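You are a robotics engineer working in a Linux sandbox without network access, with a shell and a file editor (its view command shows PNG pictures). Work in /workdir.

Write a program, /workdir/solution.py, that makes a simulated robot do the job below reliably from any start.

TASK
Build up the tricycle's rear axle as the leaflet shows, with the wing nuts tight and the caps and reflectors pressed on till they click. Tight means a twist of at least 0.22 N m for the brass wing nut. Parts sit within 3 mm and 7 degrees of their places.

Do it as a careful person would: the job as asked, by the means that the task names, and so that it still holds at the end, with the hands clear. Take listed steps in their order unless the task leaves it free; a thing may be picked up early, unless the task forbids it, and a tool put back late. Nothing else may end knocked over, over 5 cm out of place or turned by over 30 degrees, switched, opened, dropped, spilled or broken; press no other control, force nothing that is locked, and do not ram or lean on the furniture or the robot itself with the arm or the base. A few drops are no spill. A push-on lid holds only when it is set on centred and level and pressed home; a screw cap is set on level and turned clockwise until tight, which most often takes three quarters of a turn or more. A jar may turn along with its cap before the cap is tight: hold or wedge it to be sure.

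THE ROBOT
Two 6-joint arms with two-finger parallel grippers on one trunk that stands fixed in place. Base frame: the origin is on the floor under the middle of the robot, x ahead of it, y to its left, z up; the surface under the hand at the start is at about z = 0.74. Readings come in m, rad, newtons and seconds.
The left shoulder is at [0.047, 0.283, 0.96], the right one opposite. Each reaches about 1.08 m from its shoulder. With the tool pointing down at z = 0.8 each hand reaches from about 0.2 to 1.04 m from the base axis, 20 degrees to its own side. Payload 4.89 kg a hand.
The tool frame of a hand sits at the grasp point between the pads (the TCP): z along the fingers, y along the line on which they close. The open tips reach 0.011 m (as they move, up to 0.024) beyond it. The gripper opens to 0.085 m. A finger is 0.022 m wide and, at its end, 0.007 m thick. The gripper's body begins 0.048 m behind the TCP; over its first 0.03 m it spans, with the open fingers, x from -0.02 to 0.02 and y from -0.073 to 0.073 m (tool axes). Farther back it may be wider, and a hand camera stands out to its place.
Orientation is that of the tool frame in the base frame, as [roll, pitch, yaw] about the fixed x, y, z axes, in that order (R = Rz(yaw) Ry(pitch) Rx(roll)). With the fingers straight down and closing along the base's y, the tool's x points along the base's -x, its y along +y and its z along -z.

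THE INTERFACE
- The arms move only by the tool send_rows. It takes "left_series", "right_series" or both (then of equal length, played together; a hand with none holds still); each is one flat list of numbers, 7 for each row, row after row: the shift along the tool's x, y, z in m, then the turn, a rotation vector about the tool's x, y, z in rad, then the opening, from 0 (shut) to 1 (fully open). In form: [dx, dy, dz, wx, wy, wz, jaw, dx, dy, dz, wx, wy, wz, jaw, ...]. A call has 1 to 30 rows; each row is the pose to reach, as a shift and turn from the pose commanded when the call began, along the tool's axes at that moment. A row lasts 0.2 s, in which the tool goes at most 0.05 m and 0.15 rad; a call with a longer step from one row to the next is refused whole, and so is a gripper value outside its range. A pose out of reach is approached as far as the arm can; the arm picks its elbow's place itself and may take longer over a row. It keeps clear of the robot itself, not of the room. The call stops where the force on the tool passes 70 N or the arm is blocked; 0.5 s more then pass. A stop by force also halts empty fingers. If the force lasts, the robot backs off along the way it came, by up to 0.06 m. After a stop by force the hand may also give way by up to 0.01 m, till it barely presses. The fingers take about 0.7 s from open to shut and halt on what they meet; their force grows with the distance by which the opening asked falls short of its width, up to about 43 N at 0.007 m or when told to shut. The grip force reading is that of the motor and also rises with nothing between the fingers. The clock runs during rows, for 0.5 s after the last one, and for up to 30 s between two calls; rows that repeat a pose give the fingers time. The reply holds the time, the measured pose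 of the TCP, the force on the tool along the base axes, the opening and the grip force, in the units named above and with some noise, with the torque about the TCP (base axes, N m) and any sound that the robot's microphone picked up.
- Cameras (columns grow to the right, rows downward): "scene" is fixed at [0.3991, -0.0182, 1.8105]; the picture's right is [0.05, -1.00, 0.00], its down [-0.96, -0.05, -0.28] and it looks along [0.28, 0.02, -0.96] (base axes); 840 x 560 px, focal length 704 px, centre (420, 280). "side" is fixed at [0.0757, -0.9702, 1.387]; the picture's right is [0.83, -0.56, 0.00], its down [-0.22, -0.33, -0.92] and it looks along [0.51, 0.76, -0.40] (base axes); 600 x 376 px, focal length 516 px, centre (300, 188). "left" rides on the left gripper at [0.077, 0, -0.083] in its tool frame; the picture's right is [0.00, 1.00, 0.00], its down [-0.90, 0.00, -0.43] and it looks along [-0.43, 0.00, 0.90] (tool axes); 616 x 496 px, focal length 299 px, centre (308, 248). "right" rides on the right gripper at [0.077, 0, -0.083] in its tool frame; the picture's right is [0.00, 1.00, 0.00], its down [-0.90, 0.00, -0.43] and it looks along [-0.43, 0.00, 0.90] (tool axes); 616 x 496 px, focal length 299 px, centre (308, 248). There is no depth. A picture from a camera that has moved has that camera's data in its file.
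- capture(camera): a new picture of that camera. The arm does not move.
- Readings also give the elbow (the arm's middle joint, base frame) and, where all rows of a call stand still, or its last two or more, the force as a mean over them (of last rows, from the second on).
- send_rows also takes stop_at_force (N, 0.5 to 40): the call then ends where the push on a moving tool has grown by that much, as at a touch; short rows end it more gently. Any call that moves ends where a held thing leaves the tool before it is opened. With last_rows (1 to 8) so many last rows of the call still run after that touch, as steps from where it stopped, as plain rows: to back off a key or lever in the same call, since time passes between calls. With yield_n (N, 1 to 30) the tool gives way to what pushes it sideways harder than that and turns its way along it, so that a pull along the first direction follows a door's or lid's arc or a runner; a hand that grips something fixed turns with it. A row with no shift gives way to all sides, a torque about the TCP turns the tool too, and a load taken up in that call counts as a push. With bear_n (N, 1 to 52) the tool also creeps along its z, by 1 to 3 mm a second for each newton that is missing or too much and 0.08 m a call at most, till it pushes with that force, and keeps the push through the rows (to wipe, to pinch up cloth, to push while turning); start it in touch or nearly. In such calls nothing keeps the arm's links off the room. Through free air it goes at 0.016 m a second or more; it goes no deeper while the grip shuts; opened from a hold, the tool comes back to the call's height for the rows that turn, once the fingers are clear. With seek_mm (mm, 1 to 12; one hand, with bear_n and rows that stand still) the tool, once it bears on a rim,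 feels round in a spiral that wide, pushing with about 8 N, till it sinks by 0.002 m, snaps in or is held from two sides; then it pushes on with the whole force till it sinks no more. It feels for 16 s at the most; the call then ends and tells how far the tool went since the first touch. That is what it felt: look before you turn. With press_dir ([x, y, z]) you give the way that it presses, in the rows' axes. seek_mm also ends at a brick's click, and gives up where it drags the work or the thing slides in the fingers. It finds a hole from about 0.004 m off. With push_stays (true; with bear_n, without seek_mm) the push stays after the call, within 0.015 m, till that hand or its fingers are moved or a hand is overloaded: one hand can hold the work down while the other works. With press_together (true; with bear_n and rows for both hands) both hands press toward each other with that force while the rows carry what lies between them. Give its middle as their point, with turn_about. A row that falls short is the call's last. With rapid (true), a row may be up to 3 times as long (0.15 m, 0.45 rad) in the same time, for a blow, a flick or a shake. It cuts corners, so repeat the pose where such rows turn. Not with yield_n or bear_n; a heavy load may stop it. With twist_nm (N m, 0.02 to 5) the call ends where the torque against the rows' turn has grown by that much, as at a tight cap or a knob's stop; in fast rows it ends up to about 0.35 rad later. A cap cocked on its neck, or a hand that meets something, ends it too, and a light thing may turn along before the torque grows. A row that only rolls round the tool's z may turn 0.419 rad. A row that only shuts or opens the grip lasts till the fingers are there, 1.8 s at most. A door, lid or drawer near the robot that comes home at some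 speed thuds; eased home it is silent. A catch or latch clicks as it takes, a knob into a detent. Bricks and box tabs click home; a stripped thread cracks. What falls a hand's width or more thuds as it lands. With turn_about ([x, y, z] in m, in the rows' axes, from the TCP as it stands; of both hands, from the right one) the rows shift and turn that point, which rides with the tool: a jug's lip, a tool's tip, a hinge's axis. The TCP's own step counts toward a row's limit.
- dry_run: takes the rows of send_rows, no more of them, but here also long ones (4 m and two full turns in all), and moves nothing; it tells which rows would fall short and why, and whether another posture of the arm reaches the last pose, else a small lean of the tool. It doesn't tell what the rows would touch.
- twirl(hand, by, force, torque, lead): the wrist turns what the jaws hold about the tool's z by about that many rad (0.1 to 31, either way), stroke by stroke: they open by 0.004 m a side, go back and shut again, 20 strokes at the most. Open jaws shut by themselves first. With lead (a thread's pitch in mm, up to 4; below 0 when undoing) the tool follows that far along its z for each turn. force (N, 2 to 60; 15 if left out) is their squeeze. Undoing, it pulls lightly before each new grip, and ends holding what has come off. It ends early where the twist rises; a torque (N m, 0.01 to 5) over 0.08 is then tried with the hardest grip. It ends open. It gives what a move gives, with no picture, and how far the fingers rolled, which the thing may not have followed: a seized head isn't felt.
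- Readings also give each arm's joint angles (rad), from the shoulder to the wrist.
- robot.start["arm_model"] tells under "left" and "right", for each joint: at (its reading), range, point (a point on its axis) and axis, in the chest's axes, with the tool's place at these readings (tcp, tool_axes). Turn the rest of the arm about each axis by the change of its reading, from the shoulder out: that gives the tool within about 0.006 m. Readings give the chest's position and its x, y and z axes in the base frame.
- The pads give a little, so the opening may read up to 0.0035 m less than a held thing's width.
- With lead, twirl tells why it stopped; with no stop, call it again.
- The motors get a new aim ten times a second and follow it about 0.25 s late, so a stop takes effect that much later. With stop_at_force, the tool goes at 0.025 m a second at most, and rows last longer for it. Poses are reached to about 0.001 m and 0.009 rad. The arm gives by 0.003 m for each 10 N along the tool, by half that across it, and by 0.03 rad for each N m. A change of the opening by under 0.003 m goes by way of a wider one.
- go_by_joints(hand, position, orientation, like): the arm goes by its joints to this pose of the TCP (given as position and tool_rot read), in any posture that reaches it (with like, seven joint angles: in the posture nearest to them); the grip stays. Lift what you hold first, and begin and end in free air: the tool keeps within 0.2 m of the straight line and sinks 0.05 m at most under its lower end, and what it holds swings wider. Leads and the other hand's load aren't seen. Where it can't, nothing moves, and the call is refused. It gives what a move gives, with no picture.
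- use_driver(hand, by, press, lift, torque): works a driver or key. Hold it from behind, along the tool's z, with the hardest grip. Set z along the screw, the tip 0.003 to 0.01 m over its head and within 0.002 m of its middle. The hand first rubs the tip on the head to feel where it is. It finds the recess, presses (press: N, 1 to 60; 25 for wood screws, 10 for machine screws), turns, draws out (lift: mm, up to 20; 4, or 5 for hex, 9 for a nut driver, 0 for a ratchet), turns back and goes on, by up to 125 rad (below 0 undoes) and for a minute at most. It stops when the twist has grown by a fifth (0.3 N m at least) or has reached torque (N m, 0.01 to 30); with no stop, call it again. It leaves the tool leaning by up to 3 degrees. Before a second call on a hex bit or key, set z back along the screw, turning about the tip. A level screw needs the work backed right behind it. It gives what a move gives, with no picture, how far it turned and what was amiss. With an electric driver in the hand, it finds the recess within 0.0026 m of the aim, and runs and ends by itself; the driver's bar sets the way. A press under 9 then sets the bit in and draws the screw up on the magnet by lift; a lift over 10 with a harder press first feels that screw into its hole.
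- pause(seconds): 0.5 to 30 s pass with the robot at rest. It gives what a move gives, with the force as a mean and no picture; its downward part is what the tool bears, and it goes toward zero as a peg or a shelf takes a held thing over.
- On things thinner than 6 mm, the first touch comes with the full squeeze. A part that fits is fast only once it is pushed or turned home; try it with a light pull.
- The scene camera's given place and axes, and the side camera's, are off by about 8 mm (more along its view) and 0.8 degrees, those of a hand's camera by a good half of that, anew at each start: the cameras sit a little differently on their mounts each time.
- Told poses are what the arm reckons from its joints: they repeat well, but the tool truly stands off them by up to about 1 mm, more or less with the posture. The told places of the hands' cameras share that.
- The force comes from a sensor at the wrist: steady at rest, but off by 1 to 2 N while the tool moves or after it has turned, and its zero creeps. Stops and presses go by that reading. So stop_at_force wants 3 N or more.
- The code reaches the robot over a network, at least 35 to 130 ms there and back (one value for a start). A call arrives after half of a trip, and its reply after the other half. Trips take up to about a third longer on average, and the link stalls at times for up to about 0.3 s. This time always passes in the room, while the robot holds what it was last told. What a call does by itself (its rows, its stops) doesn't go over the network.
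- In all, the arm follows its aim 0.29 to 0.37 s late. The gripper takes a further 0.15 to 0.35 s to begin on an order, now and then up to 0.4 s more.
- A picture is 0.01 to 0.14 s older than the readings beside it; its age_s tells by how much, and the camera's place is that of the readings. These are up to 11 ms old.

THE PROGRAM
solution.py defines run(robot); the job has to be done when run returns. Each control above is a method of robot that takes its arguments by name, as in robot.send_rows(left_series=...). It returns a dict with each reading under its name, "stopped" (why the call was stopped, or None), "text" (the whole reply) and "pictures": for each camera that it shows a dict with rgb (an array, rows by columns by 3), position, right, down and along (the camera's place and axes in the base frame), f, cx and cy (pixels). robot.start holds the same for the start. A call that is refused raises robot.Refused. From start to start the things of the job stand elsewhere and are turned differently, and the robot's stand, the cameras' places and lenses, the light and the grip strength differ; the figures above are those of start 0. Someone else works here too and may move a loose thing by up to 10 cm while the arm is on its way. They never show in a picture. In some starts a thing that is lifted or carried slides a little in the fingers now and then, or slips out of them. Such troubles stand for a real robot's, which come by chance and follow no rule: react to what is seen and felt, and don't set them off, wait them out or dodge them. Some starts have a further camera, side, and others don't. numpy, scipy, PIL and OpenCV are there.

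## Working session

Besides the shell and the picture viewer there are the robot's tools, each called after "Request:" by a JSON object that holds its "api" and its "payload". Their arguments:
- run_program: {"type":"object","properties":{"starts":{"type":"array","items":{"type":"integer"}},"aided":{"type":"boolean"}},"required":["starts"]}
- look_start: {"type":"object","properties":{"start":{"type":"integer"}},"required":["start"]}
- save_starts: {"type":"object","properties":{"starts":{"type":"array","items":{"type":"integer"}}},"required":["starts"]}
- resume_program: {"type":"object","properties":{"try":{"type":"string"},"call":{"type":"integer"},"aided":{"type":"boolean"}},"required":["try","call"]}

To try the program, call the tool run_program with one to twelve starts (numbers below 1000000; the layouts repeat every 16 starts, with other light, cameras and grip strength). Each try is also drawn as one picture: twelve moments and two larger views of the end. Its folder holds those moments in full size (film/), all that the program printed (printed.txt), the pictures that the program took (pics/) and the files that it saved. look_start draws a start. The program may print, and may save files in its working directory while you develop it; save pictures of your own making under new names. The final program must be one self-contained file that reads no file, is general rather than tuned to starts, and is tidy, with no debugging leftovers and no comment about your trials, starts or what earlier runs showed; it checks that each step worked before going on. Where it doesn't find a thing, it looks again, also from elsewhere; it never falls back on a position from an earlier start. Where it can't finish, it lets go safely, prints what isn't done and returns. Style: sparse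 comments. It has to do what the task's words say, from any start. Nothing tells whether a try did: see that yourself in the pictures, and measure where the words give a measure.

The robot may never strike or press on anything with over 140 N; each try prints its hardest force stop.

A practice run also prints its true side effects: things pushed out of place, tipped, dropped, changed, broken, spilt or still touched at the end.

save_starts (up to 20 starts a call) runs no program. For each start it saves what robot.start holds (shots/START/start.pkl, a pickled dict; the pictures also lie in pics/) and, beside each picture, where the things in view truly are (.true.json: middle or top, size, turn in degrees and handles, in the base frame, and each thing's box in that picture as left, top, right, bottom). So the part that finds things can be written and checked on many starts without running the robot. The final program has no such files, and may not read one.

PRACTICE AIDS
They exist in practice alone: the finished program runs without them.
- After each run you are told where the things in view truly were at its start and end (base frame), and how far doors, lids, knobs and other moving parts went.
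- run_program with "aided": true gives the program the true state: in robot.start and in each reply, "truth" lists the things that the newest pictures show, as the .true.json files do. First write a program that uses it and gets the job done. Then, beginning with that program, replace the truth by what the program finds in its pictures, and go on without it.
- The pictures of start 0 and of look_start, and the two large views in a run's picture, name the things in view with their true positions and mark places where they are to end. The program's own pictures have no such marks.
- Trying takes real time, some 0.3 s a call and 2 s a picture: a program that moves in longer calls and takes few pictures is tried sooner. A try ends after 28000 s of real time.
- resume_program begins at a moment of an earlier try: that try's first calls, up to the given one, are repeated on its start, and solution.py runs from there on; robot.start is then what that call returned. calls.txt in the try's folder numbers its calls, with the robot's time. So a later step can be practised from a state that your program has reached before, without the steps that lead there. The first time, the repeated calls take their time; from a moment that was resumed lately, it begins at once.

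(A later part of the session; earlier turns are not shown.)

```bash
cd /workdir && cat src/50_hand.py src/60_plan.py
```

```text
# ---------------------------------------------------------------- one arm

SIDES = ('left', 1), ('right', -1)
CAMERA = mm(77, 0, -83)
UPPER_ARM, FOREARM, WRIST_ASIDE, WRIST_AHEAD, HAND_LENGTH = 0.425, 0.392, 0.134, 0.1, 0.242
ROLL_LIMIT = np.radians(168)
HEIGHTS = mm(0, 70, *range(100, 251, 10), 270, 300, 330, 360)
GIVE = mm(0.15, 0.15, 0.3)


class Hand:
    """pose is the tool's pose as read, aim the pose that it was last told to take."""

    def __init__(self, robot, reply, name, side, frame, obstacles):
        self.robot, self.name, self.side, self.obstacles = robot, name, side, obstacles
        self.seat, self.gain = np.zeros(6), 1.0
        self.load, self.held_gap = None, 0.0
        self.reply, self.heard = reply, []
        self.set_frame(frame)
        self.opening = min(self.gap, OPEN)

    def set_frame(self, frame):
        start = self.robot.start
        self.frame, self.to_bench = frame, ~Pose(frame[:3], exp(Z * frame[3]))
        self.shoulder = self.to_bench(np.add(start['chest position'], start['arm_model'][self.name]['point'][0]))
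        self.read(self.reply)
        self.aim, self.free_moves = self.pose, 1

    def read(self, reply):
        def reading(key):
            return np.array(reply[f'{self.name}_{key}'])

        self.reply, self.stopped = reply, reply['stopped']
        self.pose = self.to_bench @ Pose(reading('position'), Rotation.from_euler('xyz', reading('tool_rot')).as_matrix())
        self.force = self.to_bench.R @ reading('contact_force')
        self.torque = self.to_bench.R @ reading('wrist_torque')
        self.gap = float(reading('finger_gap'))
        self.heard += re.findall('snap|pop', ' '.join(re.findall('^heard.*', reply['text'], re.M)))

    def look(self):
        view = View(self.robot.capture(camera=self.name)['pictures'][self.name], self.frame, self.seat, self.gain)
        view.no_finger = view.mask([finger for points in (PAD, np.vstack([PAD[PAD[:, 2] < -0.012], KNUCKLE]))
                                    for finger in np.split(self.pose(fingers(points, self.gap)), 2)], 0.001)
        return view

    # -- what the arm can do

    def wrist(self, p, pointing):
        """The wrist's centre, the normal of the arm's plane and the axis of the middle wrist joint."""
        centre = p - HAND_LENGTH * pointing
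        x, y, _ = centre - self.shoulder
        heading = np.arctan2(y, x) + self.side * np.arcsin(min(1, WRIST_ASIDE / np.hypot(x, y)))
        inward = self.side * np.array([np.sin(heading), -np.cos(heading), 0])
        return centre, inward, -self.side * unit(cross(pointing, inward))

    def roll(self, pose):
        ahead = self.wrist(pose.p, pose.z)[2] @ pose.R
        return np.arctan2(ahead[1], -ahead[0])

    def spare_reach(self, pose):
        """How much farther the arm could stretch; below zero if it cannot take this pose."""
        centre, inward, ahead = self.wrist(pose.p, pose.z)
        stretch = norm(centre - WRIST_AHEAD * ahead - WRIST_ASIDE * inward - self.shoulder)
        if stretch < 0.25 or centre[2] < 0.1 or abs(inward @ pose.z) > 0.95 or ahead @ pose.R[:, 0] > -np.cos(ROLL_LIMIT):
            return -1.0
        return UPPER_ARM + FOREARM - 0.0008 - stretch

    def clearance(self, places, R, gap, boxes, load=None):
        """Least room round the hand, the wrist and the load, for each place of the TCP."""
        places = np.atleast_2d(places)
        centre, inward, ahead = self.wrist(places[0], R[:, 2])
        root = centre - WRIST_AHEAD * ahead - WRIST_ASIDE * inward
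        links = np.vstack([centre + np.outer([0, -0.05, -0.11], ahead), root + np.outer([0.07, -0.01], inward),
                           root + np.outer([0.07, 0.14], unit(self.shoulder - root))])
        groups = [(fingers(PAD, gap), 0), (fingers(KNUCKLE, gap), 0.002), (BODY, 0.005), ((links - places[0]) @ R, 0.06)]
        if load is not None:
            groups.append((load, 0))
        return np.min([distance(np.vstack(places[:, None] + points @ R.T), boxes).reshape(len(places), -1).min(1) - margin
                       for points, margin in groups], 0)

    def within_reach(self, pose):
        """The pose, drawn in toward the shoulder as far as need be."""
        inward = unit((self.shoulder - pose.p) * [1, 1, 0])
        steps = (pose.shifted(inward * d) for d in np.arange(0, 0.3, 0.003))
        return next((step for step in steps if self.spare_reach(step) > 0), pose)

    def leg(self, start, end):
        """Poses along a straight line, a row apart, with the wrist rolling the way it is free to."""
        lean = [swing(-Z, start.z), swing(-Z, end.z)]
        roll = [self.roll(start), self.roll(end)]

        def pose(t):
            p = start.p + t * (end.p - start.p)
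            z = exp(lean[0] + t * (lean[1] - lean[0])) @ -Z
            x = exp(z * (roll[0] + t * (roll[1] - roll[0]))) @ -self.wrist(p, z)[2]
            return Pose(p, np.c_[x, cross(z, x), z])

        ts = np.linspace(0, 1, 25)
        coarse = [pose(t) for t in ts]
        stride = 0.045 if self.load is None else 0.02
        steps = [max(norm(b.p - a.p) / stride, norm(log(a.R.T @ b.R)) / 0.13, 1e-6) for a, b in zip(coarse, coarse[1:])]
        along = np.r_[0, np.cumsum(steps)]
        return [pose(t) for t in np.interp(np.linspace(0, along[-1], int(along[-1]) + 2)[1:], along, ts)]

    def route(self, goal, gap):
        """The lowest way up, across and down that keeps clear of everything."""
        def passable(start, end, need):
            leg = self.leg(start, end)
            if all(self.spare_reach(b) > -0.001 and norm(log(a.R.T @ b.R)) < 0.147
                   and self.clearance(np.linspace(b.p, a.p, 4)[:3], b.R, gap, boxes, self.load).min() > need
                   for a, b in zip([start] + leg, leg)):
                return leg + leg[-1:]

        def exits(pose, height, backs, order):
            """Poses at this height that can be got to from this one, with the leg between the two."""
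            need = min(margin, self.clearance(*pose, gap, boxes, self.load)[0] - 0.002)
            for back in backs:
                for way in (unit((self.shoulder - pose.p) * [1, 1, 0]), -pose.z)[:1 + (back > 0)]:
                    shift = way * back + Z * max(0, height - pose.p[2] - way[2] * back)
                    top = self.within_reach(pose.shifted(shift))
                    leg = passable(*(pose, top)[::order], need) if shift.any() else []
                    if leg is not None:
                        yield top if leg else pose, leg

        boxes, margin = np.array(self.obstacles()), 0.015 if self.load is None else 0.006
        heights = [height for height in HEIGHTS if not 0 < height < min(self.aim.p[2], goal.p[2])]
        for backs, height in itertools.product(((0,), (0, 0.05, 0.12, 0.2)), heights):
            for (a, up), (b, down) in itertools.product(exits(self.aim, height, backs, 1), exits(goal, height, backs, -1)):
                across = passable(a, b, margin)
                if across:
                    return up + across + down

    # -- moving

    def play(self, poses, openings=None, **options):
        rows = list(zip(poses, openings or [self.opening] * len(poses)))
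        while rows:
            batch, rows, start = rows[:30], rows[30:], self.aim
            series = [np.r_[(~start)(pose.p), log(start.R.T @ pose.R), np.clip(opening / OPEN, 0, 1)]
                      for pose, opening in batch]
            self.read(self.robot.send_rows(**{f'{self.name}_series': np.ravel(series).tolist()}, **options))
            self.aim, self.opening = batch[-1]
            self.follow_aim(start, options)
            if self.load is not None and self.gap < max(self.held_gap - 0.0025, 0.0005):
                raise Moved(f'the part has slipped in the {self.name} hand')
            if self.stopped and not options and (self.load is not None or 'left the tool' not in self.stopped):
                raise Retry(f'the {self.name} hand was stopped: {self.stopped}')
            if self.stopped:
                break

    def follow_aim(self, start, options):
        """Keeps aim in step with the robot's own, which a stop or a press changes."""
        way, miss = self.aim.p - start.p, ~self.aim @ self.pose
        if 'bear_n' in options:
            pressed = np.array(options['press_dir'])
            depth = max(0, -self.force @ self.aim.R @ pressed) * GIVE[2]
            self.aim, self.free_moves = Pose(self.pose(pressed * depth), self.aim.R), 0
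        elif self.stopped and 'stop_at_force' in options and norm(log(miss.R)) < 0.03:
            self.aim = Pose(start.p + unit(way) * (unit(way) @ (self.pose.p - start.p)), self.aim.R)
            self.free_moves = min(self.free_moves, 2)
        elif self.stopped or not options and norm(way) > 0.002 and (norm(miss.p) > 0.003 or norm(log(miss.R)) > 0.03):
            self.aim, self.free_moves = self.pose, 1
        elif not options and norm(way) > 0.002:
            self.free_moves = min(self.free_moves + 1, 6)
            self.aim = self.aim @ Pose(miss.p / self.free_moves, exp(log(miss.R) / max(self.free_moves, 3)))

    def travel(self, goal, opening=None):
        opening = self.opening if opening is None else opening
        poses = self.route(self.within_reach(goal), opening if self.load is None else self.gap)
        if not poses:
            raise Retry(f'the {self.name} hand has no clear way')
        self.play(poses, [opening] * len(poses))
        if norm(self.pose.p - poses[-1].p) > 0.008:
            raise Retry(f'the {self.name} arm has fallen short')

    def line(self, goal, step):
        shift, spin = goal.p - self.aim.p, log(self.aim.R.T @ goal.R)
        n = int(max(norm(shift) / step, norm(spin) / 0.13)) + 1
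        return [Pose(self.aim.p + shift * k / n, self.aim.R @ exp(spin * k / n)) for k in range(1, n + 1)]

    def move(self, goal, step=0.02):
        self.play(self.line(goal, step) + [goal])

    def shift(self, way, step=0.02):
        self.move(self.aim.shifted(way), step)

    def push(self, way, step, force):
        """Shifts the tool until it meets this force; tells whether it did."""
        self.play(self.line(self.aim.shifted(way), step), stop_at_force=force)
        return bool(self.stopped)

    def press(self, direction, force, poses=None, **options):
        """Bears on in this direction, then lets up; gives the pose reached."""
        self.play(poses or [self.aim] * 10, bear_n=force, press_dir=(direction @ self.aim.R).tolist(), **options)
        reached = self.pose
        self.play(self.line(Pose(reached.p - direction * force * 3e-5, self.aim.R), 0.005))
        return reached

    def set_opening(self, opening):
        self.play([self.aim] * 2, [opening] * 2)

    def park(self):
        spot = Pose(mm(-260, self.side * 490, 280), tool(-self.side * 60, 10))
        if norm(self.pose.p - spot.p) > 0.02:
            self.travel(spot)

    # -- looking

    def viewpoints(self, target, nearest, boxes):
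        """Poses from which the camera sees the target, with the way from the target to the camera."""
        found, sight, hazards = [], unit(np.array([-0.3, 0, 1])), self.obstacles()
        around = target + lattice((-0.012, 0.012), (-0.012, 0.012), (0.004,))
        for yaw, tilt in itertools.product(range(-150, 181, 30), (-15, 0, 15, 30, 45, 60)):
            R = tool(yaw, tilt)
            for away in nearest + np.array([0, 0.05, 0.12, 0.2]):
                pose = Pose(target - R @ (CAMERA + sight * away), R)
                if self.spare_reach(pose) > 0.005 and self.clearance(*pose, OPEN, hazards)[0] > 0.025:
                    covered = hidden(pose(CAMERA), around, boxes).mean()
                    found.append((pose, pose(CAMERA) - target, 200 * away + 100 * covered + 0.2 * abs(tilt)))
                    break
        return found

    def calibrate(self):
        s, views, spots = self.side, [], []
        stations = [((-110, 300), 0, 25, 0.27), ((-110, 260), 85, 15, 0.23), ((-130, 260), 0, -25, 0.22),
                    ((-60, 150), -45, 25, 0.25), ((-130, 220), -95, 15, 0.2),
                    ((-130, 290), 40, 0, 0.2), ((-130, 290), -50, -15, 0.2), ((-140, 240), 0, 35, 0.2)]
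        for (x, y), yaw, tilt, away in stations:
            R = tool(s * yaw, tilt)
            pose = Pose(mm(x, s * y, 10) - R @ (CAMERA + np.array([-0.43, 0, 0.9]) * away), R)
            for _ in range(20):
                if self.spare_reach(pose) < 0.01:
                    pose = pose.shifted(-0.015 * X)
                elif self.clearance(*pose, OPEN, self.obstacles())[0] < 0.03:
                    pose = pose.shifted(0.015 * Z)
            self.travel(pose, OPEN)
            view = self.look()
            if not views:
                self.gain = view.gain = view.wood_gain()
            views.append(view)
            spots.append(find_screws(view))
            if len(views) >= 5:
                frame, seat, hits = fit_screws(views, spots, self.frame, self.seat)
                if (hits >= 3).sum() >= 5:
                    self.seat = seat
                    self.set_frame(frame)
                    return views
        raise GiveUp(f'the {self.name} camera does not find the screws of the fixtures')


# ---------------------------------------------------------------- choosing a hand and a grip

SLACK = 0.009
STAND_OFF = 0.035
LIFT = 0.03
FIRST_TURN = 180
BENCH_SPOTS = lattice((-30, 35), (-252, 252), (0,)) / 1000
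SPOTS = np.vstack([BENCH_SPOTS, mm((-8, 0, 124), (-130, -325, 8), (-140, 325, 21), (-50, -440, 0))])

# grip is the tool's pose in the part's frame; start and end are poses of the part
Plan = namedtuple('Plan', 'cost hand grip width start end')


def tilt_cost(pointing_z):
    tilt = np.degrees(np.arccos(np.clip(-pointing_z, -1, 1)))
    return np.where(tilt < 91, (tilt / 50) ** 2, np.inf)


def grip_costs(hand, grip, pose, way, boxes, guided=False):
    """Cost of each place of the grip with the part in this pose, free to move along the way."""
    costs, gap = np.full(len(grip.places), np.inf), grip.width + SLACK
    R, places = pose.R @ grip.R, pose(grip.places)
    path = places.mean(0) + np.array([way, 0.6 * way, -STAND_OFF * R[:, 2], -0.6 * STAND_OFF * R[:, 2]])
    if (tilt_cost(R[2, 2]) < np.inf and all(hand.spare_reach(Pose(p, R)) > -0.008 for p in path)
            and hand.clearance(path, R, gap, boxes).min() > 0):
        open_ones = distance(np.vstack(places[:, None] + fingers(PAD[::4], gap) @ R.T), boxes)
        for k in np.flatnonzero(open_ones.reshape(len(places), -1).min(1) > 0):
            spare = min(hand.spare_reach(Pose(places[k] + along, R)) for along in (0, way * guided))
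            room = min(hand.clearance(places[k], R, gap, boxes)[0],
                       distance(places[k] + fingers(PAD[::4], grip.width + 0.002) @ R.T, boxes).min())
            if spare > 0.001 and room > 0.0003:
                costs[k] = tilt_cost(R[2, 2]) + 3 * np.exp(-room / 0.0015) + np.exp(-spare / 0.02)
    return costs


def moves(hands, part, start, ends, way, boxes, extra=0, grips=None, span=1):
    """Plans that take the part from start to one of the ends against the way, best first.

    The grip has to do for span ends in a row; extra is a further cost of each end.
    """
    @functools.cache
    def leaving(n, j):
        return grip_costs(*takings[n][:2], ends[j % len(ends)], way, boxes, part.sits(ends[0]))

    shape, boxes, takings, found = part.shape, np.array(boxes), [], {}
    starts = [start.spun(a) for a in shape.spins]
    if shape.reversible:
        starts += [pose @ Pose(np.zeros(3), DOWN) for pose in starts]
    for hand, grip in itertools.product(hands, grips or shape.grips):
        base = grip.costs + max(0, 0.3 - 3 * hand.side * (start.p[1] + ends[0].p[1]))
        base += sum(old.hand is hand and np.allclose(old.grip.R, grip.R) for old in part.failures)
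        takings.append((hand, grip, np.array([base + grip_costs(hand, grip, pose, LIFT * Z, boxes) for pose in starts])))
    turned = np.arccos(np.clip([[(np.sum(a.R * b.R) - 1) / 2 for b in ends] for a in starts], -1, 1))
    between = 0.3 * turned + 1.5 * (turned > 0.15) * (shape is not NUT) + extra
    ups = np.array([end.R[2] for end in ends])
    bounds = np.array([costs.min(1)[:, None] + between + tilt_cost(ups @ grip.R[:, 2]) for _, grip, costs in takings])
    given = set()
    for n, i, j in zip(*np.unravel_index(bounds.argsort(None), bounds.shape)):
        for end in sorted(found.keys() - given, key=lambda end: found[end].cost):
            if found[end].cost <= bounds[n, i, j]:
                given.add(end)
                yield found[end]
        if bounds[n, i, j] == np.inf:
            break
        hand, grip, costs = takings[n]
        if j not in given:
            costs = costs[i] + between[i, j] + np.max([leaving(n, j - k) for k in range(span)], 0)
            if costs.min() < (found[j].cost if j in found else np.inf):
                found[j] = Plan(costs.min(), hand, Pose(grip.places[costs.argmin()], grip.R), grip.width, starts[i], ends[j])
    yield from sorted((found[end] for end in found.keys() - given), key=lambda plan: plan.cost)


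def plan_fit(hands, part, start, boxes):
    shape, home = part.shape, part.home
    if shape is not NUT:
        return next(moves(hands, part, start, [home.spun(a) for a in shape.spins], home.z * (part.run + 0.008), boxes), None)
    if angle(start.z, Z) < 1:
        ends = [home.shifted(part.run * Z).spun(a) for a in range(0, 360, 15)]
        grips = [grip for grip in shape.grips if grip.width < 0.02 and grip.R[2, 2] < -0.95]
        plan = next(moves(hands, part, start, ends, 0.008 * Z, boxes, 0, grips, FIRST_TURN // 15 + 1), None)
        return plan and plan._replace(end=plan.end.shifted(-part.run * Z))


def free_spots(shape, spots, boxes):
    return [spot for spot in spots if distance(spot, boxes)[0] < 0.002
            and distance(spot, [b for b in boxes if b[1, 2] > spot[2] + 0.002])[0] > shape.radius + 0.012]


def resting(shape, spot, R):
    return Pose(spot - R @ shape.middle * [1, 1, 0] - Z * (shape.points @ R[2]).min(), R)


def plan_regrip(hands, part, start, boxes, direct=None):
    """A move that sets the part up for fitting: a nut on its foot, any other part in or on its cradle."""
    shape, store = part.shape, part.store
    if shape is NUT:
        ends = [resting(NUT, spot, turn(Z, a) @ turn(X, tip)) for spot in free_spots(NUT, SPOTS, boxes)
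                for tip in (0, 14, 28) if tip <= angle(start.z, Z) for a in range(0, 360, 30)]
    elif shape is WASHER and abs(start.z[2]) > 0.7:
        ends = [resting(WASHER, np.r_[store.p[:2], 0.013], turn(Z, a)) for a in shape.spins]
    else:
        ends = [Pose(store.p, turn(Z, a) @ store.R).spun(b) for a in (0, 180) for b in shape.spins]
    tipped = np.array([angle(end.z, Z) / 14 * (shape is NUT) for end in ends])
    far = 3 * norm([end.p - start.p for end in ends], axis=1)
    for plan in itertools.islice(moves(hands, part, start, ends, LIFT * Z, boxes, tipped + far), 8):
        then = plan_fit(hands, part, squared_up(shape, plan.end, 30), boxes)
        if then and (not direct or then.cost < direct.cost - 1.5):
            return plan


def plan_next(hands, part, start, boxes):
    return plan_fit(hands, part, start, boxes) or plan_regrip(hands, part, start, boxes)


def plan_detour(hands, part, start, boxes, spots, later_boxes):
    """A move to the open bench, lying as it does, from where the part can be taken further."""
    ends = [resting(part.shape, spot, turn(Z, a) @ start.R)
            for spot in free_spots(part.shape, spots, boxes) for a in range(0, 360, 45)]
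    best, far = None, np.array([3 * norm(end.p - start.p) for end in ends])
    for k, plan in enumerate(moves(hands, part, start, ends, LIFT * Z, boxes, far) if ends else []):
        if best and best.cost < plan.cost + 3.5 + 0.7 * k:
            break
        then = plan_next(hands, part, plan.end, later_boxes)
        if then and (not best or plan.cost + then.cost < best.cost):
            best = plan._replace(cost=plan.cost + then.cost)
    return best


# ---------------------------------------------------------------- pushing a part into the open

Stroke = namedtuple('Stroke', 'hand start way')
SHUT = fingers(np.vstack([PAD, KNUCKLE]), 0)


def room_round(spots, boxes, above):
    """Level distance from each spot to the nearest box that rises above this height."""
    return distance(spots, [b + [-Z, Z] for b in boxes if b[1, 2] > above and b[0, 2] < 0.2])


def ways_out(part, boxes):
    """Level shifts that the part is free to make, those that end most in the open first."""
    cloud, middle, ways = part.pose(part.shape.cloud), part.pose(part.shape.middle), []
    floor, top = cloud[:, 2].min() + 0.002, cloud[:, 2].max()
    walls = boxes[boxes[:, 1, 2] > floor]
    for heading in range(0, 360, 15):
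        for way in np.outer(np.arange(0.01, 0.151, 0.01), turn(Z, heading) @ X):
            if distance(cloud + way, walls).min() < min(0, distance(cloud, walls).min() - 0.001):
                break
            openness = (3 * room_round(middle + way, boxes, top + 0.03)[0]
                        + 2 * min(0.07, room_round(middle + way, OFF_BENCH, -1)[0])
                        + 3 * min(0.015, room_round(cloud + way, boxes, floor).min()))
            ways.append((0.5 * norm(way) - openness + 0.1 * sum(angle(way, old) < 40 for old in part.pushes), heading, way))
    shortest = {}
    for _, heading, way in sorted(ways, key=lambda w: w[0]):
        if 0.025 < norm(way) < 0.6 * shortest.get(heading, 1):
            shortest[heading] = norm(way)
            yield way


def touches(hands, spot, boxes):
    """Hands and poses that have the shut fingers' lowest edge at the spot, best first."""
    found = []
    for lean in range(0, 61, 6):
        for heading, yaw in itertools.product(np.linspace(0, 360, lean // 2 + 1, endpoint=False), range(0, 360, 15)):
            R = turn(turn(Z, heading) @ X, lean) @ tool(yaw, 0)
            tips = SHUT @ R.T
            pose = Pose(spot - tips[tips[:, 2] < tips[:, 2].min() + 0.001].mean(0), R)
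            for hand in hands:
                spare = hand.spare_reach(pose)
                if spare > 0.001 and (room := hand.clearance(pose.p + 0.003 * Z, R, 0, boxes)[0]) > 0:
                    found.append((tilt_cost(R[2, 2]) + np.exp(-room / 0.004) + np.exp(-spare / 0.1), hand, pose))
    found.sort(key=lambda touch: touch[0])
    return [touch[1:] for touch in found[::len(found) // 150 + 1]]


def plan_stroke(hands, part, boxes):
    """The shut fingers draw a washer along under their tips, and push any other part from behind."""
    cloud, boxes = part.pose(part.shape.cloud), np.array(boxes)
    top, height = cloud[:, 2].max(), np.ptp(cloud[:, 2])
    crown = cloud[cloud[:, 2] > top - 0.002].mean(0) if part.shape is WASHER else part.pose(part.shape.middle)
    options = touches(hands, np.r_[crown[:2], top], boxes)
    for way in ways_out(part, boxes):
        ahead = unit(way)
        for depth, (hand, (p, R)) in itertools.product((0,) if part.shape is WASHER else (0.75, 0.35), options):
            p = p - depth * height * Z - 0.003 * ahead
            if depth:
                tips = p + SHUT @ R.T
                p = p - ahead * ((tips[tips[:, 2] < top + 0.004] @ ahead).max() - (cloud @ ahead).min() + 0.003)
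            path = p + np.vstack([np.outer((1, 0), way) - STAND_OFF * R[:, 2], np.outer((0, 1, 0.25, 0.5, 0.75), way)])
            if all(hand.spare_reach(Pose(q, R)) > 0.001 and hand.clearance(q, R, 0, boxes)[0] > 0 for q in path):
                return Stroke(hand, Pose(p, R), way)
```

```bash
cd /workdir && cat src/70_search.py
```

```text
# ---------------------------------------------------------------- keeping track of the parts

AREAS = np.array([(-110, -200, 10), (-90, -400, 10), (20, -170, 10), (-160, 0, 10), (140, -300, 10), (60, -520, 10),
                  (-90, 0, 10), (-110, 200, 10), (20, 170, 10), (120, 300, 10), (-80, 370, 10), (70, 0, 80)]) / 1000


class Station:
    """The hands and the parts; a part whose pose is None has to be looked for."""

    def __init__(self, robot):
        self.robot, self.parts, self.hands, self.held = robot, leaflet(), [], None

    def obstacles(self, without=None):
        return FIXTURES + [b for part in self.parts if part.pose and part not in (without, self.held)
                           for b in part.shape.boxes(part.pose)]

    def hazards(self):
        """The obstacles, and a layer over the bench as high as any part that is not found yet."""
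        return self.obstacles() + [box((-240, 290), (-700, 440), (-999, 2000 * part.shape.radius + 10))
                                   for part in self.parts if not part.pose]

    def use(self, hand):
        for other in self.hands:
            if other is not hand:
                other.park()
        return hand

    def get_bearings(self):
        """Finds the bench and sets up both hands; gives the views taken on the way."""
        def take_hands(frame):
            self.hands = [Hand(self.robot, reply, name, side, frame, self.hazards) for name, side in SIDES]

        reply, cameras = self.robot.start, ('scene', 'left', 'right')
        frame, score = find_bench([View(reply['pictures'][name]) for name in cameras])
        note('bench', frame * 1e3, score)
        if score < 0.5:
            take_hands(frame)
            for hand in self.hands:
                hand.move(hand.aim.shifted(mm(-60, 80 * hand.side, 60)).spun(40 * hand.side))
            reply = self.hands[-1].reply
            frame, score = find_bench([View(self.robot.capture(camera=name)['pictures'][name]) for name in cameras])
            if score < 0.4:
                raise GiveUp('the axle stand is not in sight')
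        take_hands(frame)
        return [view for hand in self.hands for view in self.use(hand).calibrate()]

    def sight(self, hand, part, pose, shifts=(X, Y)):
        """Where a new picture shows the part near this pose, if it does."""
        seen, edges = snap([hand.look()], part.shape, pose, self.obstacles(part), shifts, Z if part.shape is NUT else ())
        note('sight', part.name, (seen.p - pose.p) * 1e3, round(edges, 2))
        return seen if edges > 0.4 else None

    def masked(self, view, part):
        """The view with the known things marked, so that they are not taken for this part."""
        brass, grey = [], GREY_BODIES + [lattice(*DECK.T)] * (part.shape is WHEEL)
        for other in self.parts:
            if other.pose and other is not part:
                (brass if other.shape.colour in ('brass', 'orange') else grey).extend(map(other.pose, other.shape.pieces))
        view.no_brass, view.no_grey = view.mask(brass), view.mask(grey)
        return view

    def views_of(self, part, spot, nearest):
        """Takes one view of the spot after another, each from a new side."""
        choices = [(hand, hand.viewpoints(spot, nearest, self.obstacles())) for hand in self.hands]
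        hand, options = max(choices, key=lambda choice: len(choice[1]) + 100 * choice[0].side * spot[1])
        ways = []
        while options:
            pose, way, _ = options.pop(np.argmin([
                cost + 12 * norm(log(hand.pose.R.T @ pose.R)) + 150 * sum(np.exp(-angle(way, old) / 20) for old in ways)
                for pose, way, cost in options]))
            try:
                self.use(hand).travel(pose, OPEN)
            except Retry:
                continue
            ways.append(way)
            yield self.masked(hand.look(), part)

    def inspect(self, part, spot, guess, sure, follow=True):
        """Sets the part's pose if it lies at this spot; gives the views taken."""
        shape, boxes, views, fits = part.shape, self.obstacles(), [], []
        guesses = [guess] if guess and norm(guess.p - spot) < shape.radius + 0.03 else []
        for view in itertools.islice(self.views_of(part, spot, 0.15 + 1.3 * shape.radius), 5):
            views.append(view)
            if len(views) >= 3:
                pose, colour, edges = fit = find_pose(views, shape, spot, boxes, guesses)
                note('inspect', part.name, spot * 1e3, pose.p * 1e3, angle(pose.z, Z), colour, edges)
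                if follow and colour > 0.6 and edges > 0.4 and norm(pose(shape.middle) - spot) > shape.radius + 0.03:
                    return views + self.inspect(part, pose(shape.middle), part.store, sure, False)
                fits.append(fit)
                if edges > 0.58 or edges + colour < 0.9:
                    break
        for pose, colour, edges in sorted(fits, key=lambda fit: fit.edges):
            air = distance(pose(shape.cloud), boxes).min()
            if min(edges, colour) > 0.45 and edges + 0.5 * colour > sure and -0.015 < air < 0.005:
                part.pose = pose.shifted(-Z * air) if abs(air) < 0.0015 else pose
        return views

    def find(self, part, guess=None, views=()):
        """Looks for the part in this pose and all over the bench, then once more from other sides."""
        part.pose, shape, boxes = None, part.shape, self.obstacles(part)
        chart = chart_of([self.masked(view, part) for view in views], shape, boxes)
        areas = sorted(AREAS, key=lambda area: norm(area - guess.p)) if guess else AREAS
        sweeps = [self.views_of(part, area, 0.3) for area in areas]
        for least, sure in ((0.2 if shape is PIN else 0.33, 0.95), (0.12, 0.84)):
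            tried = []
            if guess:
                chart += chart_of(self.inspect(part, guess(shape.middle), guess, sure), shape, boxes)
            for sweep in [[]] + sweeps:
                chart += chart_of(itertools.islice(sweep, 1), shape, boxes)
                for score, spot in likely_spots(chart, shape)[:6]:
                    if not part.pose and score > least and all(norm(spot - old) > 0.015 for old in tried):
                        note('spot', round(score, 2), spot * 1e3)
                        tried.append(spot)
                        chart += chart_of(self.inspect(part, spot, part.store, sure), shape, boxes)
                if part.pose:
                    return
        raise GiveUp(f'the {part.name} is nowhere to be seen')
```

```bash
cd /workdir && cat src/80_job.py
```

```text
# ---------------------------------------------------------------- the job

ATTEMPTS = 8
TIGHT = 0.35


class Job(Station):
    def run(self):
        views = self.get_bearings()
        nuts = [part for part in self.parts if part.shape is NUT]
        for nut in nuts:
            self.find(nut, views=views)
        nuts[0].pose, nuts[1].pose = sorted((nut.pose for nut in nuts), key=lambda pose: -pose.z[2])
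        for nut in sorted(nuts, key=lambda nut: nut.pose.p[0]):
            self.persist(self.clear_away, nut)
        for part in self.parts:
            self.persist(self.mount, part)
            if part.shape is NUT:
                self.tighten(part)
            part.done = True

    def persist(self, step, part):
        """Repeats the step till it tells that it is done."""
        for _ in range(ATTEMPTS):
            start, self.plan = part.pose, None
            try:
                if step(part):
                    return
            except Retry as trouble:
                print(f'{part.name}: {trouble}')
                if self.plan and not isinstance(trouble, Moved):
                    part.failures.append(self.plan)
                self.put_back()
                rests = distance(part.pose(part.shape.cloud), self.obstacles(part)).min() < 0.005
                self.find(part, part.pose if rests else start)
        raise GiveUp(f'the {part.name} has not gone on in {ATTEMPTS} attempts')

    def clear_away(self, nut):
        """Moves a wing nut that would be hard to get at once the wheels are on."""
        now = self.obstacles(nut)
        later = FIXTURES + [b + [[-0.008], [0.008]] if part.shape is WHEEL else b
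                            for part in self.parts if part is not nut
                            for b in part.shape.boxes(part.pose if part.shape in (NUT, REFLECTOR) else part.home)]
        plan = plan_next(self.hands, nut, nut.pose, later)
        if not plan or plan.cost > (4.5 if angle(nut.pose.z, Z) < 1 else 10):
            plan = plan_detour(self.hands, nut, nut.pose, now, BENCH_SPOTS, later)
            if plan:
                self.pick(nut, plan)
                self.set_down(plan.end)
        return True

    def mount(self, part):
        boxes = self.obstacles(part)
        plan = plan_fit(self.hands, part, part.pose, boxes)
        regrip = (not plan or plan.cost > 8) and plan_regrip(self.hands, part, part.pose, boxes, plan)
        if plan and not regrip:
            self.pick(part, plan)
            self.fit()
            return True
        plan = regrip or plan_detour(self.hands, part, part.pose, boxes, SPOTS, boxes)
        if plan:
            self.pick(part, plan)
            self.set_down(plan.end)
        else:
            self.push_out(part)

    def push_out(self, part):
        stroke = plan_stroke(self.hands, part, self.obstacles(part))
        if not stroke:
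            raise GiveUp(f'the {part.name} lies where the fingers cannot get at it')
        hand, start, way = stroke
        note('push', part.name, hand.name, start.p * 1e3, angle(start.z, -Z), way * 1e3)
        part.pushes.append(way)
        self.use(hand).travel(start.shifted(-STAND_OFF * start.z), 0)
        hand.set_opening(0)
        met = hand.push(STAND_OFF * start.z, 0.002, 4)
        if norm(hand.pose.p - start.p) < 0.004:
            if part.shape is WASHER:
                hand.press(-Z, 4, [hand.aim.shifted(way * t ** 2) for t in np.linspace(0, 1, 30)])
            else:
                hand.shift(0.001 * met * Z)
                hand.push(way, 0.004, 5)
        guess = part.pose.shifted((hand.pose.p - start.p) * [1, 1, 0])
        hand.shift(-STAND_OFF * start.z, 0.01)
        self.find(part, guess)

    # -- taking up and putting down

    def pick(self, part, plan):
        note('plan', part.name, plan)
        self.plan, hand, start = plan, self.use(plan.hand), plan.start
        goal = start @ plan.grip
        hand.travel(goal.shifted(-STAND_OFF * goal.z), plan.width + SLACK)
        seen = self.sight(hand, part, start)
        part.doubted = not part.doubted and (not seen or norm(seen.p - start.p) > 0.004)
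        if part.doubted:
            raise Moved('it is not where it was')
        if seen and (0.0015 if part.pose is part.store else 0) < norm(seen.p - start.p) < 0.004:
            start, goal = seen, seen @ plan.grip
            hand.move(hand.within_reach(goal.shifted(-0.8 * STAND_OFF * goal.z)))
        flat = np.ptp(start(part.shape.points)[:, 2]) < 0.005
        if hand.push(goal.p - hand.aim.p, 0.003, 5) or flat and hand.push(-0.003 * Z, 0.0003, 3):
            hand.shift(-0.001 * goal.z)
            if norm(hand.aim.p - goal.p) > 0.0035:
                hand.shift(-STAND_OFF * goal.z)
                raise Retry('a finger has met something')
        hand.set_opening(0)
        note('gripped', (hand.pose.p - goal.p) * 1e3, hand.gap, hand.force)
        if not max(0.0007, plan.width - 0.004) < hand.gap < plan.width + 0.002:
            self.let_go()
            raise Retry('the fingers have missed it')
        grip = ~Pose((~hand.pose)(start.p) - Y * (~hand.pose)(goal.p)[1], plan.grip.R.T)
        self.plan, self.held = plan._replace(grip=grip, start=start), part
        hand.load, hand.held_gap = (~grip)(part.shape.cloud), hand.gap
        if not part.sits(start) and hand.push(hand.within_reach(hand.aim.shifted(LIFT * Z)).p - hand.aim.p, 0.005, 15):
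            raise Retry('it does not come up')

    def carried(self):
        return self.plan.hand.pose @ ~self.plan.grip

    def let_go(self):
        hand = self.plan.hand
        self.held = hand.load = None
        hand.set_opening(max(self.plan.width, hand.gap) + SLACK)
        hand.move(hand.within_reach(hand.aim.shifted(-STAND_OFF * hand.aim.z)), 0.01)

    def lower(self, pose):
        part, hand = self.held, self.plan.hand
        hand.travel((pose @ self.plan.grip).shifted(LIFT * Z))
        if not hand.push(-(LIFT - 0.006) * Z, 0.004, 6):
            hand.push(-0.009 * Z, 0.001, 4)
        note('lowered', (self.carried().p - pose.p) * 1e3, bool(hand.stopped))
        part.pose = pose.shifted((self.carried().p - pose.p) * [1, 1, 0])
        self.let_go()

    def set_down(self, pose):
        part, shape = self.held, self.held.shape
        self.lower(pose)
        if shape is NUT and angle(pose.z, Z) < 30:
            foot = min(NUT.points, key=lambda point: point @ pose.R[2])
            R = squared_up(NUT, pose, 30).R
            part.pose = Pose(part.pose(foot) - R @ foot, R)
        seen = self.sight(self.plan.hand, part, part.pose)
        if not seen:
            raise Moved('it has not stayed as it was set down')
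        part.pose = seen

    def put_back(self):
        """Empties the hand: a part that would fall goes back where it was taken from."""
        if self.held:
            part, hand = self.held, self.plan.hand
            hand.held_gap = 0
            try:
                hand.set_opening(0)
                if not part.sits(self.carried()) and norm(self.carried().p - self.plan.start.p) > 0.005:
                    if norm(self.carried().p - part.home.p) < part.run + 0.01:
                        hand.push(part.home.z * (part.run + 0.015 - self.short()), 0.004, 15)
                    if not hand.stopped:
                        self.lower(self.plan.start)
            except Retry:
                pass
        if self.held:
            self.held.pose = self.carried()
            self.let_go()

    # -- fitting

    def short(self):
        """How far the held part still has to go."""
        return (self.carried().p - self.held.home.p) @ self.held.home.z

    def fit(self):
        part, hand = self.held, self.plan.hand
        hand.heard = []
        if not part.sits(self.plan.start):
            self.offer(part, hand)
        if part.shape is NUT:
            self.start_thread(hand)
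        elif part.shape in (CAP, REFLECTOR):
            self.click(part, hand)
        else:
            self.slide(part, hand)
        part.pose = self.plan.end if part.shape is not NUT else Pose(part.home.p + self.short() * Z, self.carried().R)
        self.let_go()
        seen = self.sight(hand, part, part.pose)
        if not seen:
            self.find(part, part.pose)
            seen = part.pose
        offset = (~part.home)(seen.p)
        if not part.sits(seen) or part.shape is not NUT and offset[2] > 0.0025 or hand.heard[-1:] == ['pop']:
            raise Retry('it has not stayed in its place')
        if part.shape is NUT:
            part.pose = seen

    def offer(self, part, hand):
        """Brings the part's hole onto the axle, stud or peg, or the pin's point into its hole."""
        out = part.home.z
        hand.travel((self.plan.end @ self.plan.grip).shifted(out * (part.run + 0.014)))
        across = hand.pose.R.T[::2] if part.shape.radius > 0.05 else unit(cross(out, hand.pose.R[:, 1]))
        seen = self.sight(hand, part, self.carried(), across)
        if seen and norm(seen.p - self.carried().p) > 0.0025 and not part.failures:
            self.plan = self.plan._replace(grip=~Pose(seen.p, self.carried().R) @ hand.pose)
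        hand.move((self.plan.end @ self.plan.grip).shifted(out * (part.run + 0.005)))
        met = hand.push(-out * 0.01, 0.001, 4)
        if met and part.shape is not NUT and self.short() > max(0.0025, part.run - 0.005):
            note('rim', (self.carried().p - part.home.p) * 1e3)
            hand.press(-out, 8, seek_mm=4)
            note('sought', (self.carried().p - part.home.p) * 1e3)

    def slide(self, part, hand):
        out, aside = part.home.z, np.zeros(3)
        for force, x, y in ((5, 0, 0), (7, -0.7, 0), (7, 0, 0.7), (7, 0, -0.7), (9, 0.7, 0), (9, 0, 0)):
            if self.short() > 0.0025 and force > 5:
                eased = part.home.R @ mm(x, y, 0)
                hand.play([hand.aim.shifted(eased - aside + 0.0015 * out)], stop_at_force=10)
                aside = eased
            if self.short() > (0.0012 if x <= y == 0 else 0.0025):
                hand.push(-out * (self.short() + 0.003), 0.004, force)
                note('slid', self.short() * 1e3, hand.force, bool(hand.stopped))
        if self.short() > 0.0025:
            raise Retry('it does not slide home')

    def click(self, part, hand):
        out = part.home.z
        self.slide(part, hand)
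        for force in (7, 11, 16, 22):
            if hand.heard[-1:] != ['snap']:
                hand.press(-out, force)
                note('pressed', force, self.short() * 1e3, hand.force, hand.heard)
        if hand.heard[-1:] != ['snap'] and not hand.push(out * 0.004, 0.0005, 3):
            raise Retry('it does not click')

    def start_thread(self, hand):
        grip = self.plan.grip
        nut, turns = hand.aim @ ~grip, np.linspace(0, FIRST_TURN, 25)
        for force in (5, 7, 9):
            note('on stud', self.carried().p * 1e3)
            hand.press(-Z, force, [nut.spun(-a) @ grip for a in turns[1:]])
            caught = hand.push(0.004 * Z, 0.0005, 3)
            note('pull', caught, self.carried().p * 1e3)
            if caught:
                return
            nut = Pose(np.r_[nut.p[:2], self.carried().p[2]], nut.R)
            hand.play([nut.spun(-a) @ grip for a in turns[::-1]])
        raise Retry('it does not catch the thread')

    def tighten(self, nut):
        """The half-open fingers drive the wings like a fork, half a turn at a stroke."""
        def sweep(start, end, step):
            return [level.spun(roll) for roll in np.linspace(start, end, int(abs(end - start) / step) + 2)]

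        def roll_of(R):
            return np.degrees(hand.roll(Pose(above, R)))

        hand, above = self.use(self.plan.hand), nut.home.p + 0.031 * Z
        wide, fork, lag, end = 0.052, 0.021, 36, 110
        level, wings = Pose(above, DOWN).spun(-roll_of(DOWN)), roll_of(squared_up(NUT, nut.pose, 30).R @ DOWN)
        for stroke in range(24):
            wings = (wings + 165) % 180 - 165
            if stroke:
                poses = sweep(roll_of(hand.aim.R), wings, 23)
                hand.play(poses, [wide] * len(poses))
            else:
                hand.travel(level.spun(wings).shifted(0.03 * Z), wide)
                hand.move(level.spun(wings), 0.01)
            hand.set_opening(fork)
            hand.play(sweep(wings, end, 20 if stroke < 8 else 8)[1:], twist_nm=0.3)
            twists = [hand.torque[2]] if hand.stopped else []
            while 0 < len(twists) < 9 and twists[-1] - twists[0] < TIGHT + 0.05:
                hand.play([hand.aim.spun(4)])
                twists.append(hand.torque[2])
            wings = max(wings, roll_of(hand.aim.R) - lag)
            if twists:
                # the sensor's zero wanders as the wrist turns, so the twist is read off its release
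                hand.set_opening(wide)
                note('stroke', stroke, np.array(twists) * 100, hand.torque[2] * 100, hand.heard)
                if twists[-1] - hand.torque[2] > TIGHT:
                    break
        else:
            raise GiveUp(f'the {nut.name} does not get tight')
        nut.pose = Pose(nut.home.p, level.spun(wings).R @ DOWN)
        hand.move(hand.within_reach(hand.aim.shifted(STAND_OFF * Z)), 0.01)
        self.sight(hand, nut, nut.pose)


def run(robot):
    job = Job(robot)
    for step in (job.run, job.put_back, *[lambda k=k: job.hands[k:] and job.hands[k].park() for k in (0, 1)]):
        try:
            step()
        except (GiveUp, Retry, robot.Refused) as trouble:
            print(f'Stopped: {trouble}.')
    undone = [part.name for part in job.parts if not part.done]
    print(f"Not done: {', '.join(undone)}." if undone else 'The rear axle is built up.')
```

```bash
cd /workdir && cat dev/mock.py; cat dev/rec.py; cat dev/fault.py dev/cfg.py; cat dev/ed.py dev/lg.py dev/w.sh; ls dev v | head -120; ls runs | tail -15
```

```text
exec(open('/workdir/dev/lib.py').read())
# planning-only stand-in for the robot: mock.py N what...   (what: part index, or n for nominal nuts, m for moved nuts)
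NUTS=pickle.load(open('/workdir/v/nuts.pkl','rb')); OUT=[]
TILTS={'spacer':(90,90,90,0),'washer':(0,0,90),'wheel':(0,9),'linch pin':(90,),'cap':(0,180,90,90),'tread':(0,),'wing nut':(0,0,0,0,120,90),'reflector':(0,90,180)}
def sample(rng,sh,a,b,B,spread,tilts=None):
    while 1:
        c=a+(b-a)*rng.uniform(0,1)+np.r_[rng.normal(0,spread,2),0]
        tilt=rng.choice(tilts or TILTS[sh.name]); R=turn(Z,rng.uniform(0,360) if rng.random()<.6 or sh is NUT else rng.normal(0,10))@turn(X,tilt)
        lv=[q[1,2] for q in B if (q[0,:2]<c[:2]).all() and (c[:2]<q[1,:2]).all() and q[1,2]<.012]
        if not lv: continue
        P=resting(sh,np.r_[c[:2],max(lv)],R); H=[q for q in B if q[1,2]>max(lv)+.0005]
        pts=np.vstack([sh.cloud,sh.cloud*.5+sh.middle*.5]); ok=lambda P:distance(P(pts),H).min()>0
        if not ok(P): continue
        if tilt==90 and sh not in (PIN,NUT) and rng.random()<.3:
            for _ in range(100):
                Q=P.shifted(.001*cross(P.z,Z)*np.sign(cross(P.z,Z)[0]))
                if not ok(Q) or distance(Q(sh.points),B).min()>.0005: break
                P=Q
        return P
def note(*a):
    if a[0]=='plan': OUT.append(f"{a[2].hand.name[0]}{a[2].cost:.0f}"+('' if norm(a[2].end.p[[0,2]]-[-.02,.11])<.06 else f"({a[2].end.p[0]*1e3:.0f},{a[2].end.p[1]*1e3:.0f})"))
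    if a[0]=='push': OUT.append('P')
def print_(s): OUT.append('!'+s.split(': ')[-1][-14:].replace(' ','_'))
def play(h,poses,openings=None,**o):
    h.aim=h.pose=poses[-1]; h.opening=openings[-1] if openings else h.opening; h.stopped=None; h.heard=['snap']
    h.gap=h.opening or (J.plan.width if J.plan else 0)
    if 'twist_nm' in o or sys._getframe(2).f_code.co_name=='start_thread' and 'stop_at_force' in o: h.stopped='x'; h.aim=h.pose=h.aim.shifted(-.004*Z*('twist_nm' not in o))
    h.torque=Z*(h.opening<.03)
    if min(h.spare_reach(p) for p in poses)<-.002: OUT.append('!reach:'+sys._getframe(2).f_code.co_name)
Hand.play=play
Job.sight=lambda s,h,part,pose,shifts=0: pose
def find(s,part,guess=None,views=()):
    if guess:
        if OUT[-1:]==['P']:
            R=np.eye(3) if part.shape is WASHER else guess.R; c=guess(part.shape.middle)
            guess=resting(part.shape,np.r_[c[:2],max([q[1,2] for q in FIXTURES if (q[0,:2]<c[:2]).all() and (c[:2]<q[1,:2]).all() and q[1,2]<.012]+[0])],R)
        part.pose=guess
Job.find=find; Job.get_bearings=lambda s: []
def job(k):
    global J
    J=Job(None); J.plan=None; J.hands=fake_hands(k,J.hazards); OUT.clear()
    for i in (0,1):
        P=Pose(*NUTS[k,i]); J.parts[13+i].pose=P.shifted(-Z*distance(P(NUT.points),FIXTURES).min())
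    return J
def attempt(f):
    global print
    import builtins; print=print_; t=time.time()
    try: f()
    except (GiveUp,Retry) as e: OUT.append('FAIL:'+str(e)[-12:].replace(' ','_'))
    print=builtins.print
    return ' '.join(OUT)+(f' [{time.time()-t:.0f}s]' if time.time()-t>60 else '')
def where(P): return f"{P.p[0]*1e3:.0f},{P.p[1]*1e3:.0f}/{angle(P.z,Z):.0f}"
def nuts_only(J):
    m=J.mount
    def mount(p):
        if p.shape is NUT: return m(p)
        if p.shape is not REFLECTOR: p.pose=p.home
        if p is J.parts[0]: OUT.append('|'); [h.park() for h in J.hands]
        return True
    J.mount=mount; J.run()
if __name__=='__main__':
  N=int(sys.argv[1])
  for w in sys.argv[2:]:
    good=[]
    for n in range(N):
        rng=np.random.default_rng([n,sum(map(ord,w))]); k=int(rng.integers(16))
        if w[0] in 'nm':
            if w[0]=='n': k=2*n+int(w[1])
            J=job(k)
            if w[0]=='m':
                p=J.parts[13+n%2]; p.pose=sample(rng,NUT,p.pose.p,p.pose.p,J.obstacles(p),.05,(int(angle(p.pose.z,Z)),))
            at=f"{k}:{where(J.parts[13].pose)};{where(J.parts[14].pose)}"; r=attempt(lambda: nuts_only(J))
        else:
            J=job(k); i=int(w); p=J.parts[i]
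            for q in J.parts[:i]: q.pose=q.home
            for q,y in zip(J.parts[max(i,13):15],(-252,252)):
                if q.pose.p[1]>-.225: q.pose=Pose(mm(-30,y,0),np.eye(3))
            p.pose=sample(rng,p.shape,p.pose.p,p.home(Z*(p.run+.014)),J.obstacles(p),.03+p.shape.radius/2)
            at=f"{k}:{where(p.pose)}"; r=attempt(lambda: J.persist(J.mount,p))
        if '!' in r or 'FAIL' in r or '[' in r or w[0]=='n': print(f' {w}#{n}',at,r[:170],flush=True)
        else: good.append(re.sub(r'\([^)]*\) ','>',r).replace(' ',''))
    print(w,' '.join(good),flush=True)

import pickle, time, json, inspect, sys
np.set_printoptions(precision=1, suppress=True, linewidth=200)
_look, _shots, _jobs, _log = Hand.look, [], [], open('log.txt', 'w')
def _say(pl):
    a, b = pl.start @ pl.grip, pl.end @ pl.grip
    return f"{pl.cost:.1f} {pl.hand.name} w{pl.width*1e3:.0f} off {(~pl.grip).p*1e3} tilt {angle(a.z,-Z):.0f}>{angle(b.z,-Z):.0f} turn {np.degrees(norm(log(a.R.T@b.R))):.0f} to {pl.end.p*1e3}"
def note(*a):
    t = max([h.reply['t'] for h in _jobs[0].hands] + [0])
    _log.write(f'{t:6.1f} ' + ' '.join(_say(x) if isinstance(x, Plan) else f'{x:.4g}' if isinstance(x, (float, np.floating)) else str(x)[:200] for x in a) + '\n'); _log.flush()
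_print = print
def print(*a):
    _print(*a); note('PRINT', *a)
_init = Job.__init__
def _job_init(self, robot):
    _init(self, robot); _jobs.append(self)
    cap = robot.capture
    class R:
        def __getattr__(s, k): return getattr(robot, k)
        def capture(s, **kw):
            r = cap(**kw); self.truth = r.get('truth'); return r
    self.robot = R()
Job.__init__ = _job_init
def _saving_look(self, *a, **k):
    v = _look(self, *a, **k)
    f = sys._getframe(1); who = []; part = pose = None
    while f and len(who) < 4:
        who.append(f.f_code.co_name)
        if part is None: part = f.f_locals.get('part') or f.f_locals.get('nut')
        if pose is None and f.f_code.co_name == 'sight': pose = tuple(f.f_locals['pose'])
        f = f.f_back
    job = _jobs[0]
    _shots.append(dict(n=len(_shots), hand=self.name, who=who, part=job.parts.index(part) if part in job.parts else None, expect=pose, p=self.pose.p, R=self.pose.R, gap=self.gap, frame=self.frame, seat=self.seat, gain=self.gain,
                       poses=[q.pose and tuple(q.pose) for q in job.parts], truth=job.truth, t=self.reply['t'], tag=''))
    pickle.dump(_shots, open('shots.pkl', 'wb'))
    return v
Hand.look = _saving_look
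_cal = Hand.calibrate
def _calibrate(self):
    r = _cal(self); note('frame', self.name, self.frame * 1e3, self.seat * 1e3); return r
Hand.calibrate = _calibrate
_play = Hand.play
def _traced_play(self, *a, **k):
    try:
        return _play(self, *a, **k)
    finally:
        _trace.write(f"{self.reply['t']:6.1f} {self.name} {sys._getframe(1).f_code.co_name}<{sys._getframe(2).f_code.co_name} {self.pose.p*1e3} F{self.force} T{self.torque*100} gap {self.gap*1e3:.1f} {' '.join(l for l in self.reply['text'].split(chr(10)) if l.startswith('heard'))} {self.stopped or ''}\n"); _trace.flush()
_trace = open('trace.txt', 'w')
Hand.play = _traced_play

import os
_start = int(os.getcwd().split('start')[1]); _rng = np.random.default_rng(_start); _dropped = {}
_persist, _pick, _tighten = Job.persist, Job.pick, Job.tighten
def _only(self, step, part):
    if self.parts.index(part) not in DO and step.__name__ == 'mount': return
    try:
        _persist(self, step, part)
    except (GiveUp, Retry) as e:
        print('FAILED', part.name, e); self.put_back(); part.skip = True
        if not part.pose: part.pose = Pose(mm(0, 2000, 0), DOWN)
Job.persist = _only
Job.tighten = lambda self, nut: self.parts.index(nut) in DO and not hasattr(nut, 'skip') and _tighten(self, nut)
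def _dropping(self, part, plan):
    _pick(self, part, plan)
    i = self.parts.index(part)
    if _dropped.get(i, 0) < DROP.count(i) and not part.sits(plan.start):
        _dropped[i] = _dropped.get(i, 0) + 1; h = plan.hand
        way = unit((part.home.p - plan.start.p) * [1, 1, 0]) * _rng.uniform(0, .04) + np.r_[_rng.normal(0, .005, 2), _rng.uniform(0, .03)]
        h.move(h.within_reach(h.aim.shifted(way))); note('DROP', part.name)
        h.load, load = None, h.load
        h.set_opening(plan.width + .012); h.move(h.within_reach(h.aim.shifted(.05 * Z)), .045); h.load = load
        h.set_opening(0)
Job.pick = _dropping
if _start % 16 in (4, 6, 8, 10): DO, DROP = [0, 12, 13, 14], [0, 0, 12, 13]
else: DO, DROP = range(12), [0, 1, 2, 3, 4, 5, 6, 7, 8, 10, 11]
def sub(f,a,b,n=1):
    s=open(f).read(); assert s.count(a)>=1,(f,a); open(f,'w').write(s.replace(a,b) if n==0 else s.replace(a,b,n))
def between(f,a,b,new):
    s=open(f).read(); i=s.index(a); j=s.index(b,i) if b else len(s); open(f,'w').write(s[:i]+new+s[j:])
import sys,glob,re
# condensed logs: lg.py RUN [all]
for d in sorted(glob.glob(f'/workdir/runs/{sys.argv[1]}*')):
    L=open(d+'/log.txt').read().split('\n'); print('==',d[14:],L[-2][:7]); hot=0
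    for l in L:
        w=l.split()
        if len(w)<2: continue
        if w[1]=='PRINT': hot=int(sys.argv[2]) if len(sys.argv)>2 else 0
        show=w[1]=='PRINT' or hot>0 or (len(sys.argv)>3 and re.search(sys.argv[3],l))
        hot-=w[1]!='PRINT'
        if show: print(re.sub(r'\[ ','[',re.sub(' +',' ',l))[:150])
#!/bin/bash
# w.sh RUN t0 t1 : log and trace merged
awk -v a=$2 -v b=$3 '$1>=a && $1<=b' /workdir/runs/$1/log.txt /workdir/runs/$1/trace.txt | sort -s -n -k1,1 | grep -v "views_of" | sed -E 's/ +/ /g; s/\[ /[/g; s/ \]/]/g; s/stopped in row ([0-9]+)[^:]*: (.{22}).*/STOP \2/; s/the force on the tool/F/; s/T\[[^]]*\] //; s/wing nut/N/' | cut -c1-140
dev:
b2.py
b3.py
ba.py
base.py
c1.py
cfg.py
cs.py
e1.py
e10.py
e2.py
e3.py
e4.py
e5.py
e6.py
e7.py
e8.py
e9.py
ed.py
f1.py
fault.py
g1.py
g2.py
he6.npy
he8.npy
ih.py
k1.py
k2.py
k3.py
k4.py
k5.py
l1.py
lg.py
lib.py
m1.py
m2.py
mc.py
mock.py
mont.py
n1.py
n2.py
n3.py
only.py
ov.py
ov2.py
p1.py
p2.py
p3.py
p4.py
p5.py
p6.py
rec.py
s1.py
sh.py
sk.py
t1.py
tr.py
undef.py
w.sh

v:
a.png
all.py
b.png
c.png
cal.pkl
colours.pkl
d.png
found.pkl
nuts.pkl
o0.txt
o1.txt
p6a.txt
p6b.txt
scenes0.png
scenes1.png
scenes2.png
scenes3.png
019_start121
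019_start122
019_start123
020_start112
020_start113
020_start114
020_start115
020_start116
020_start117
020_start118
020_start119
020_start120
020_start121
020_start122
020_start123
```

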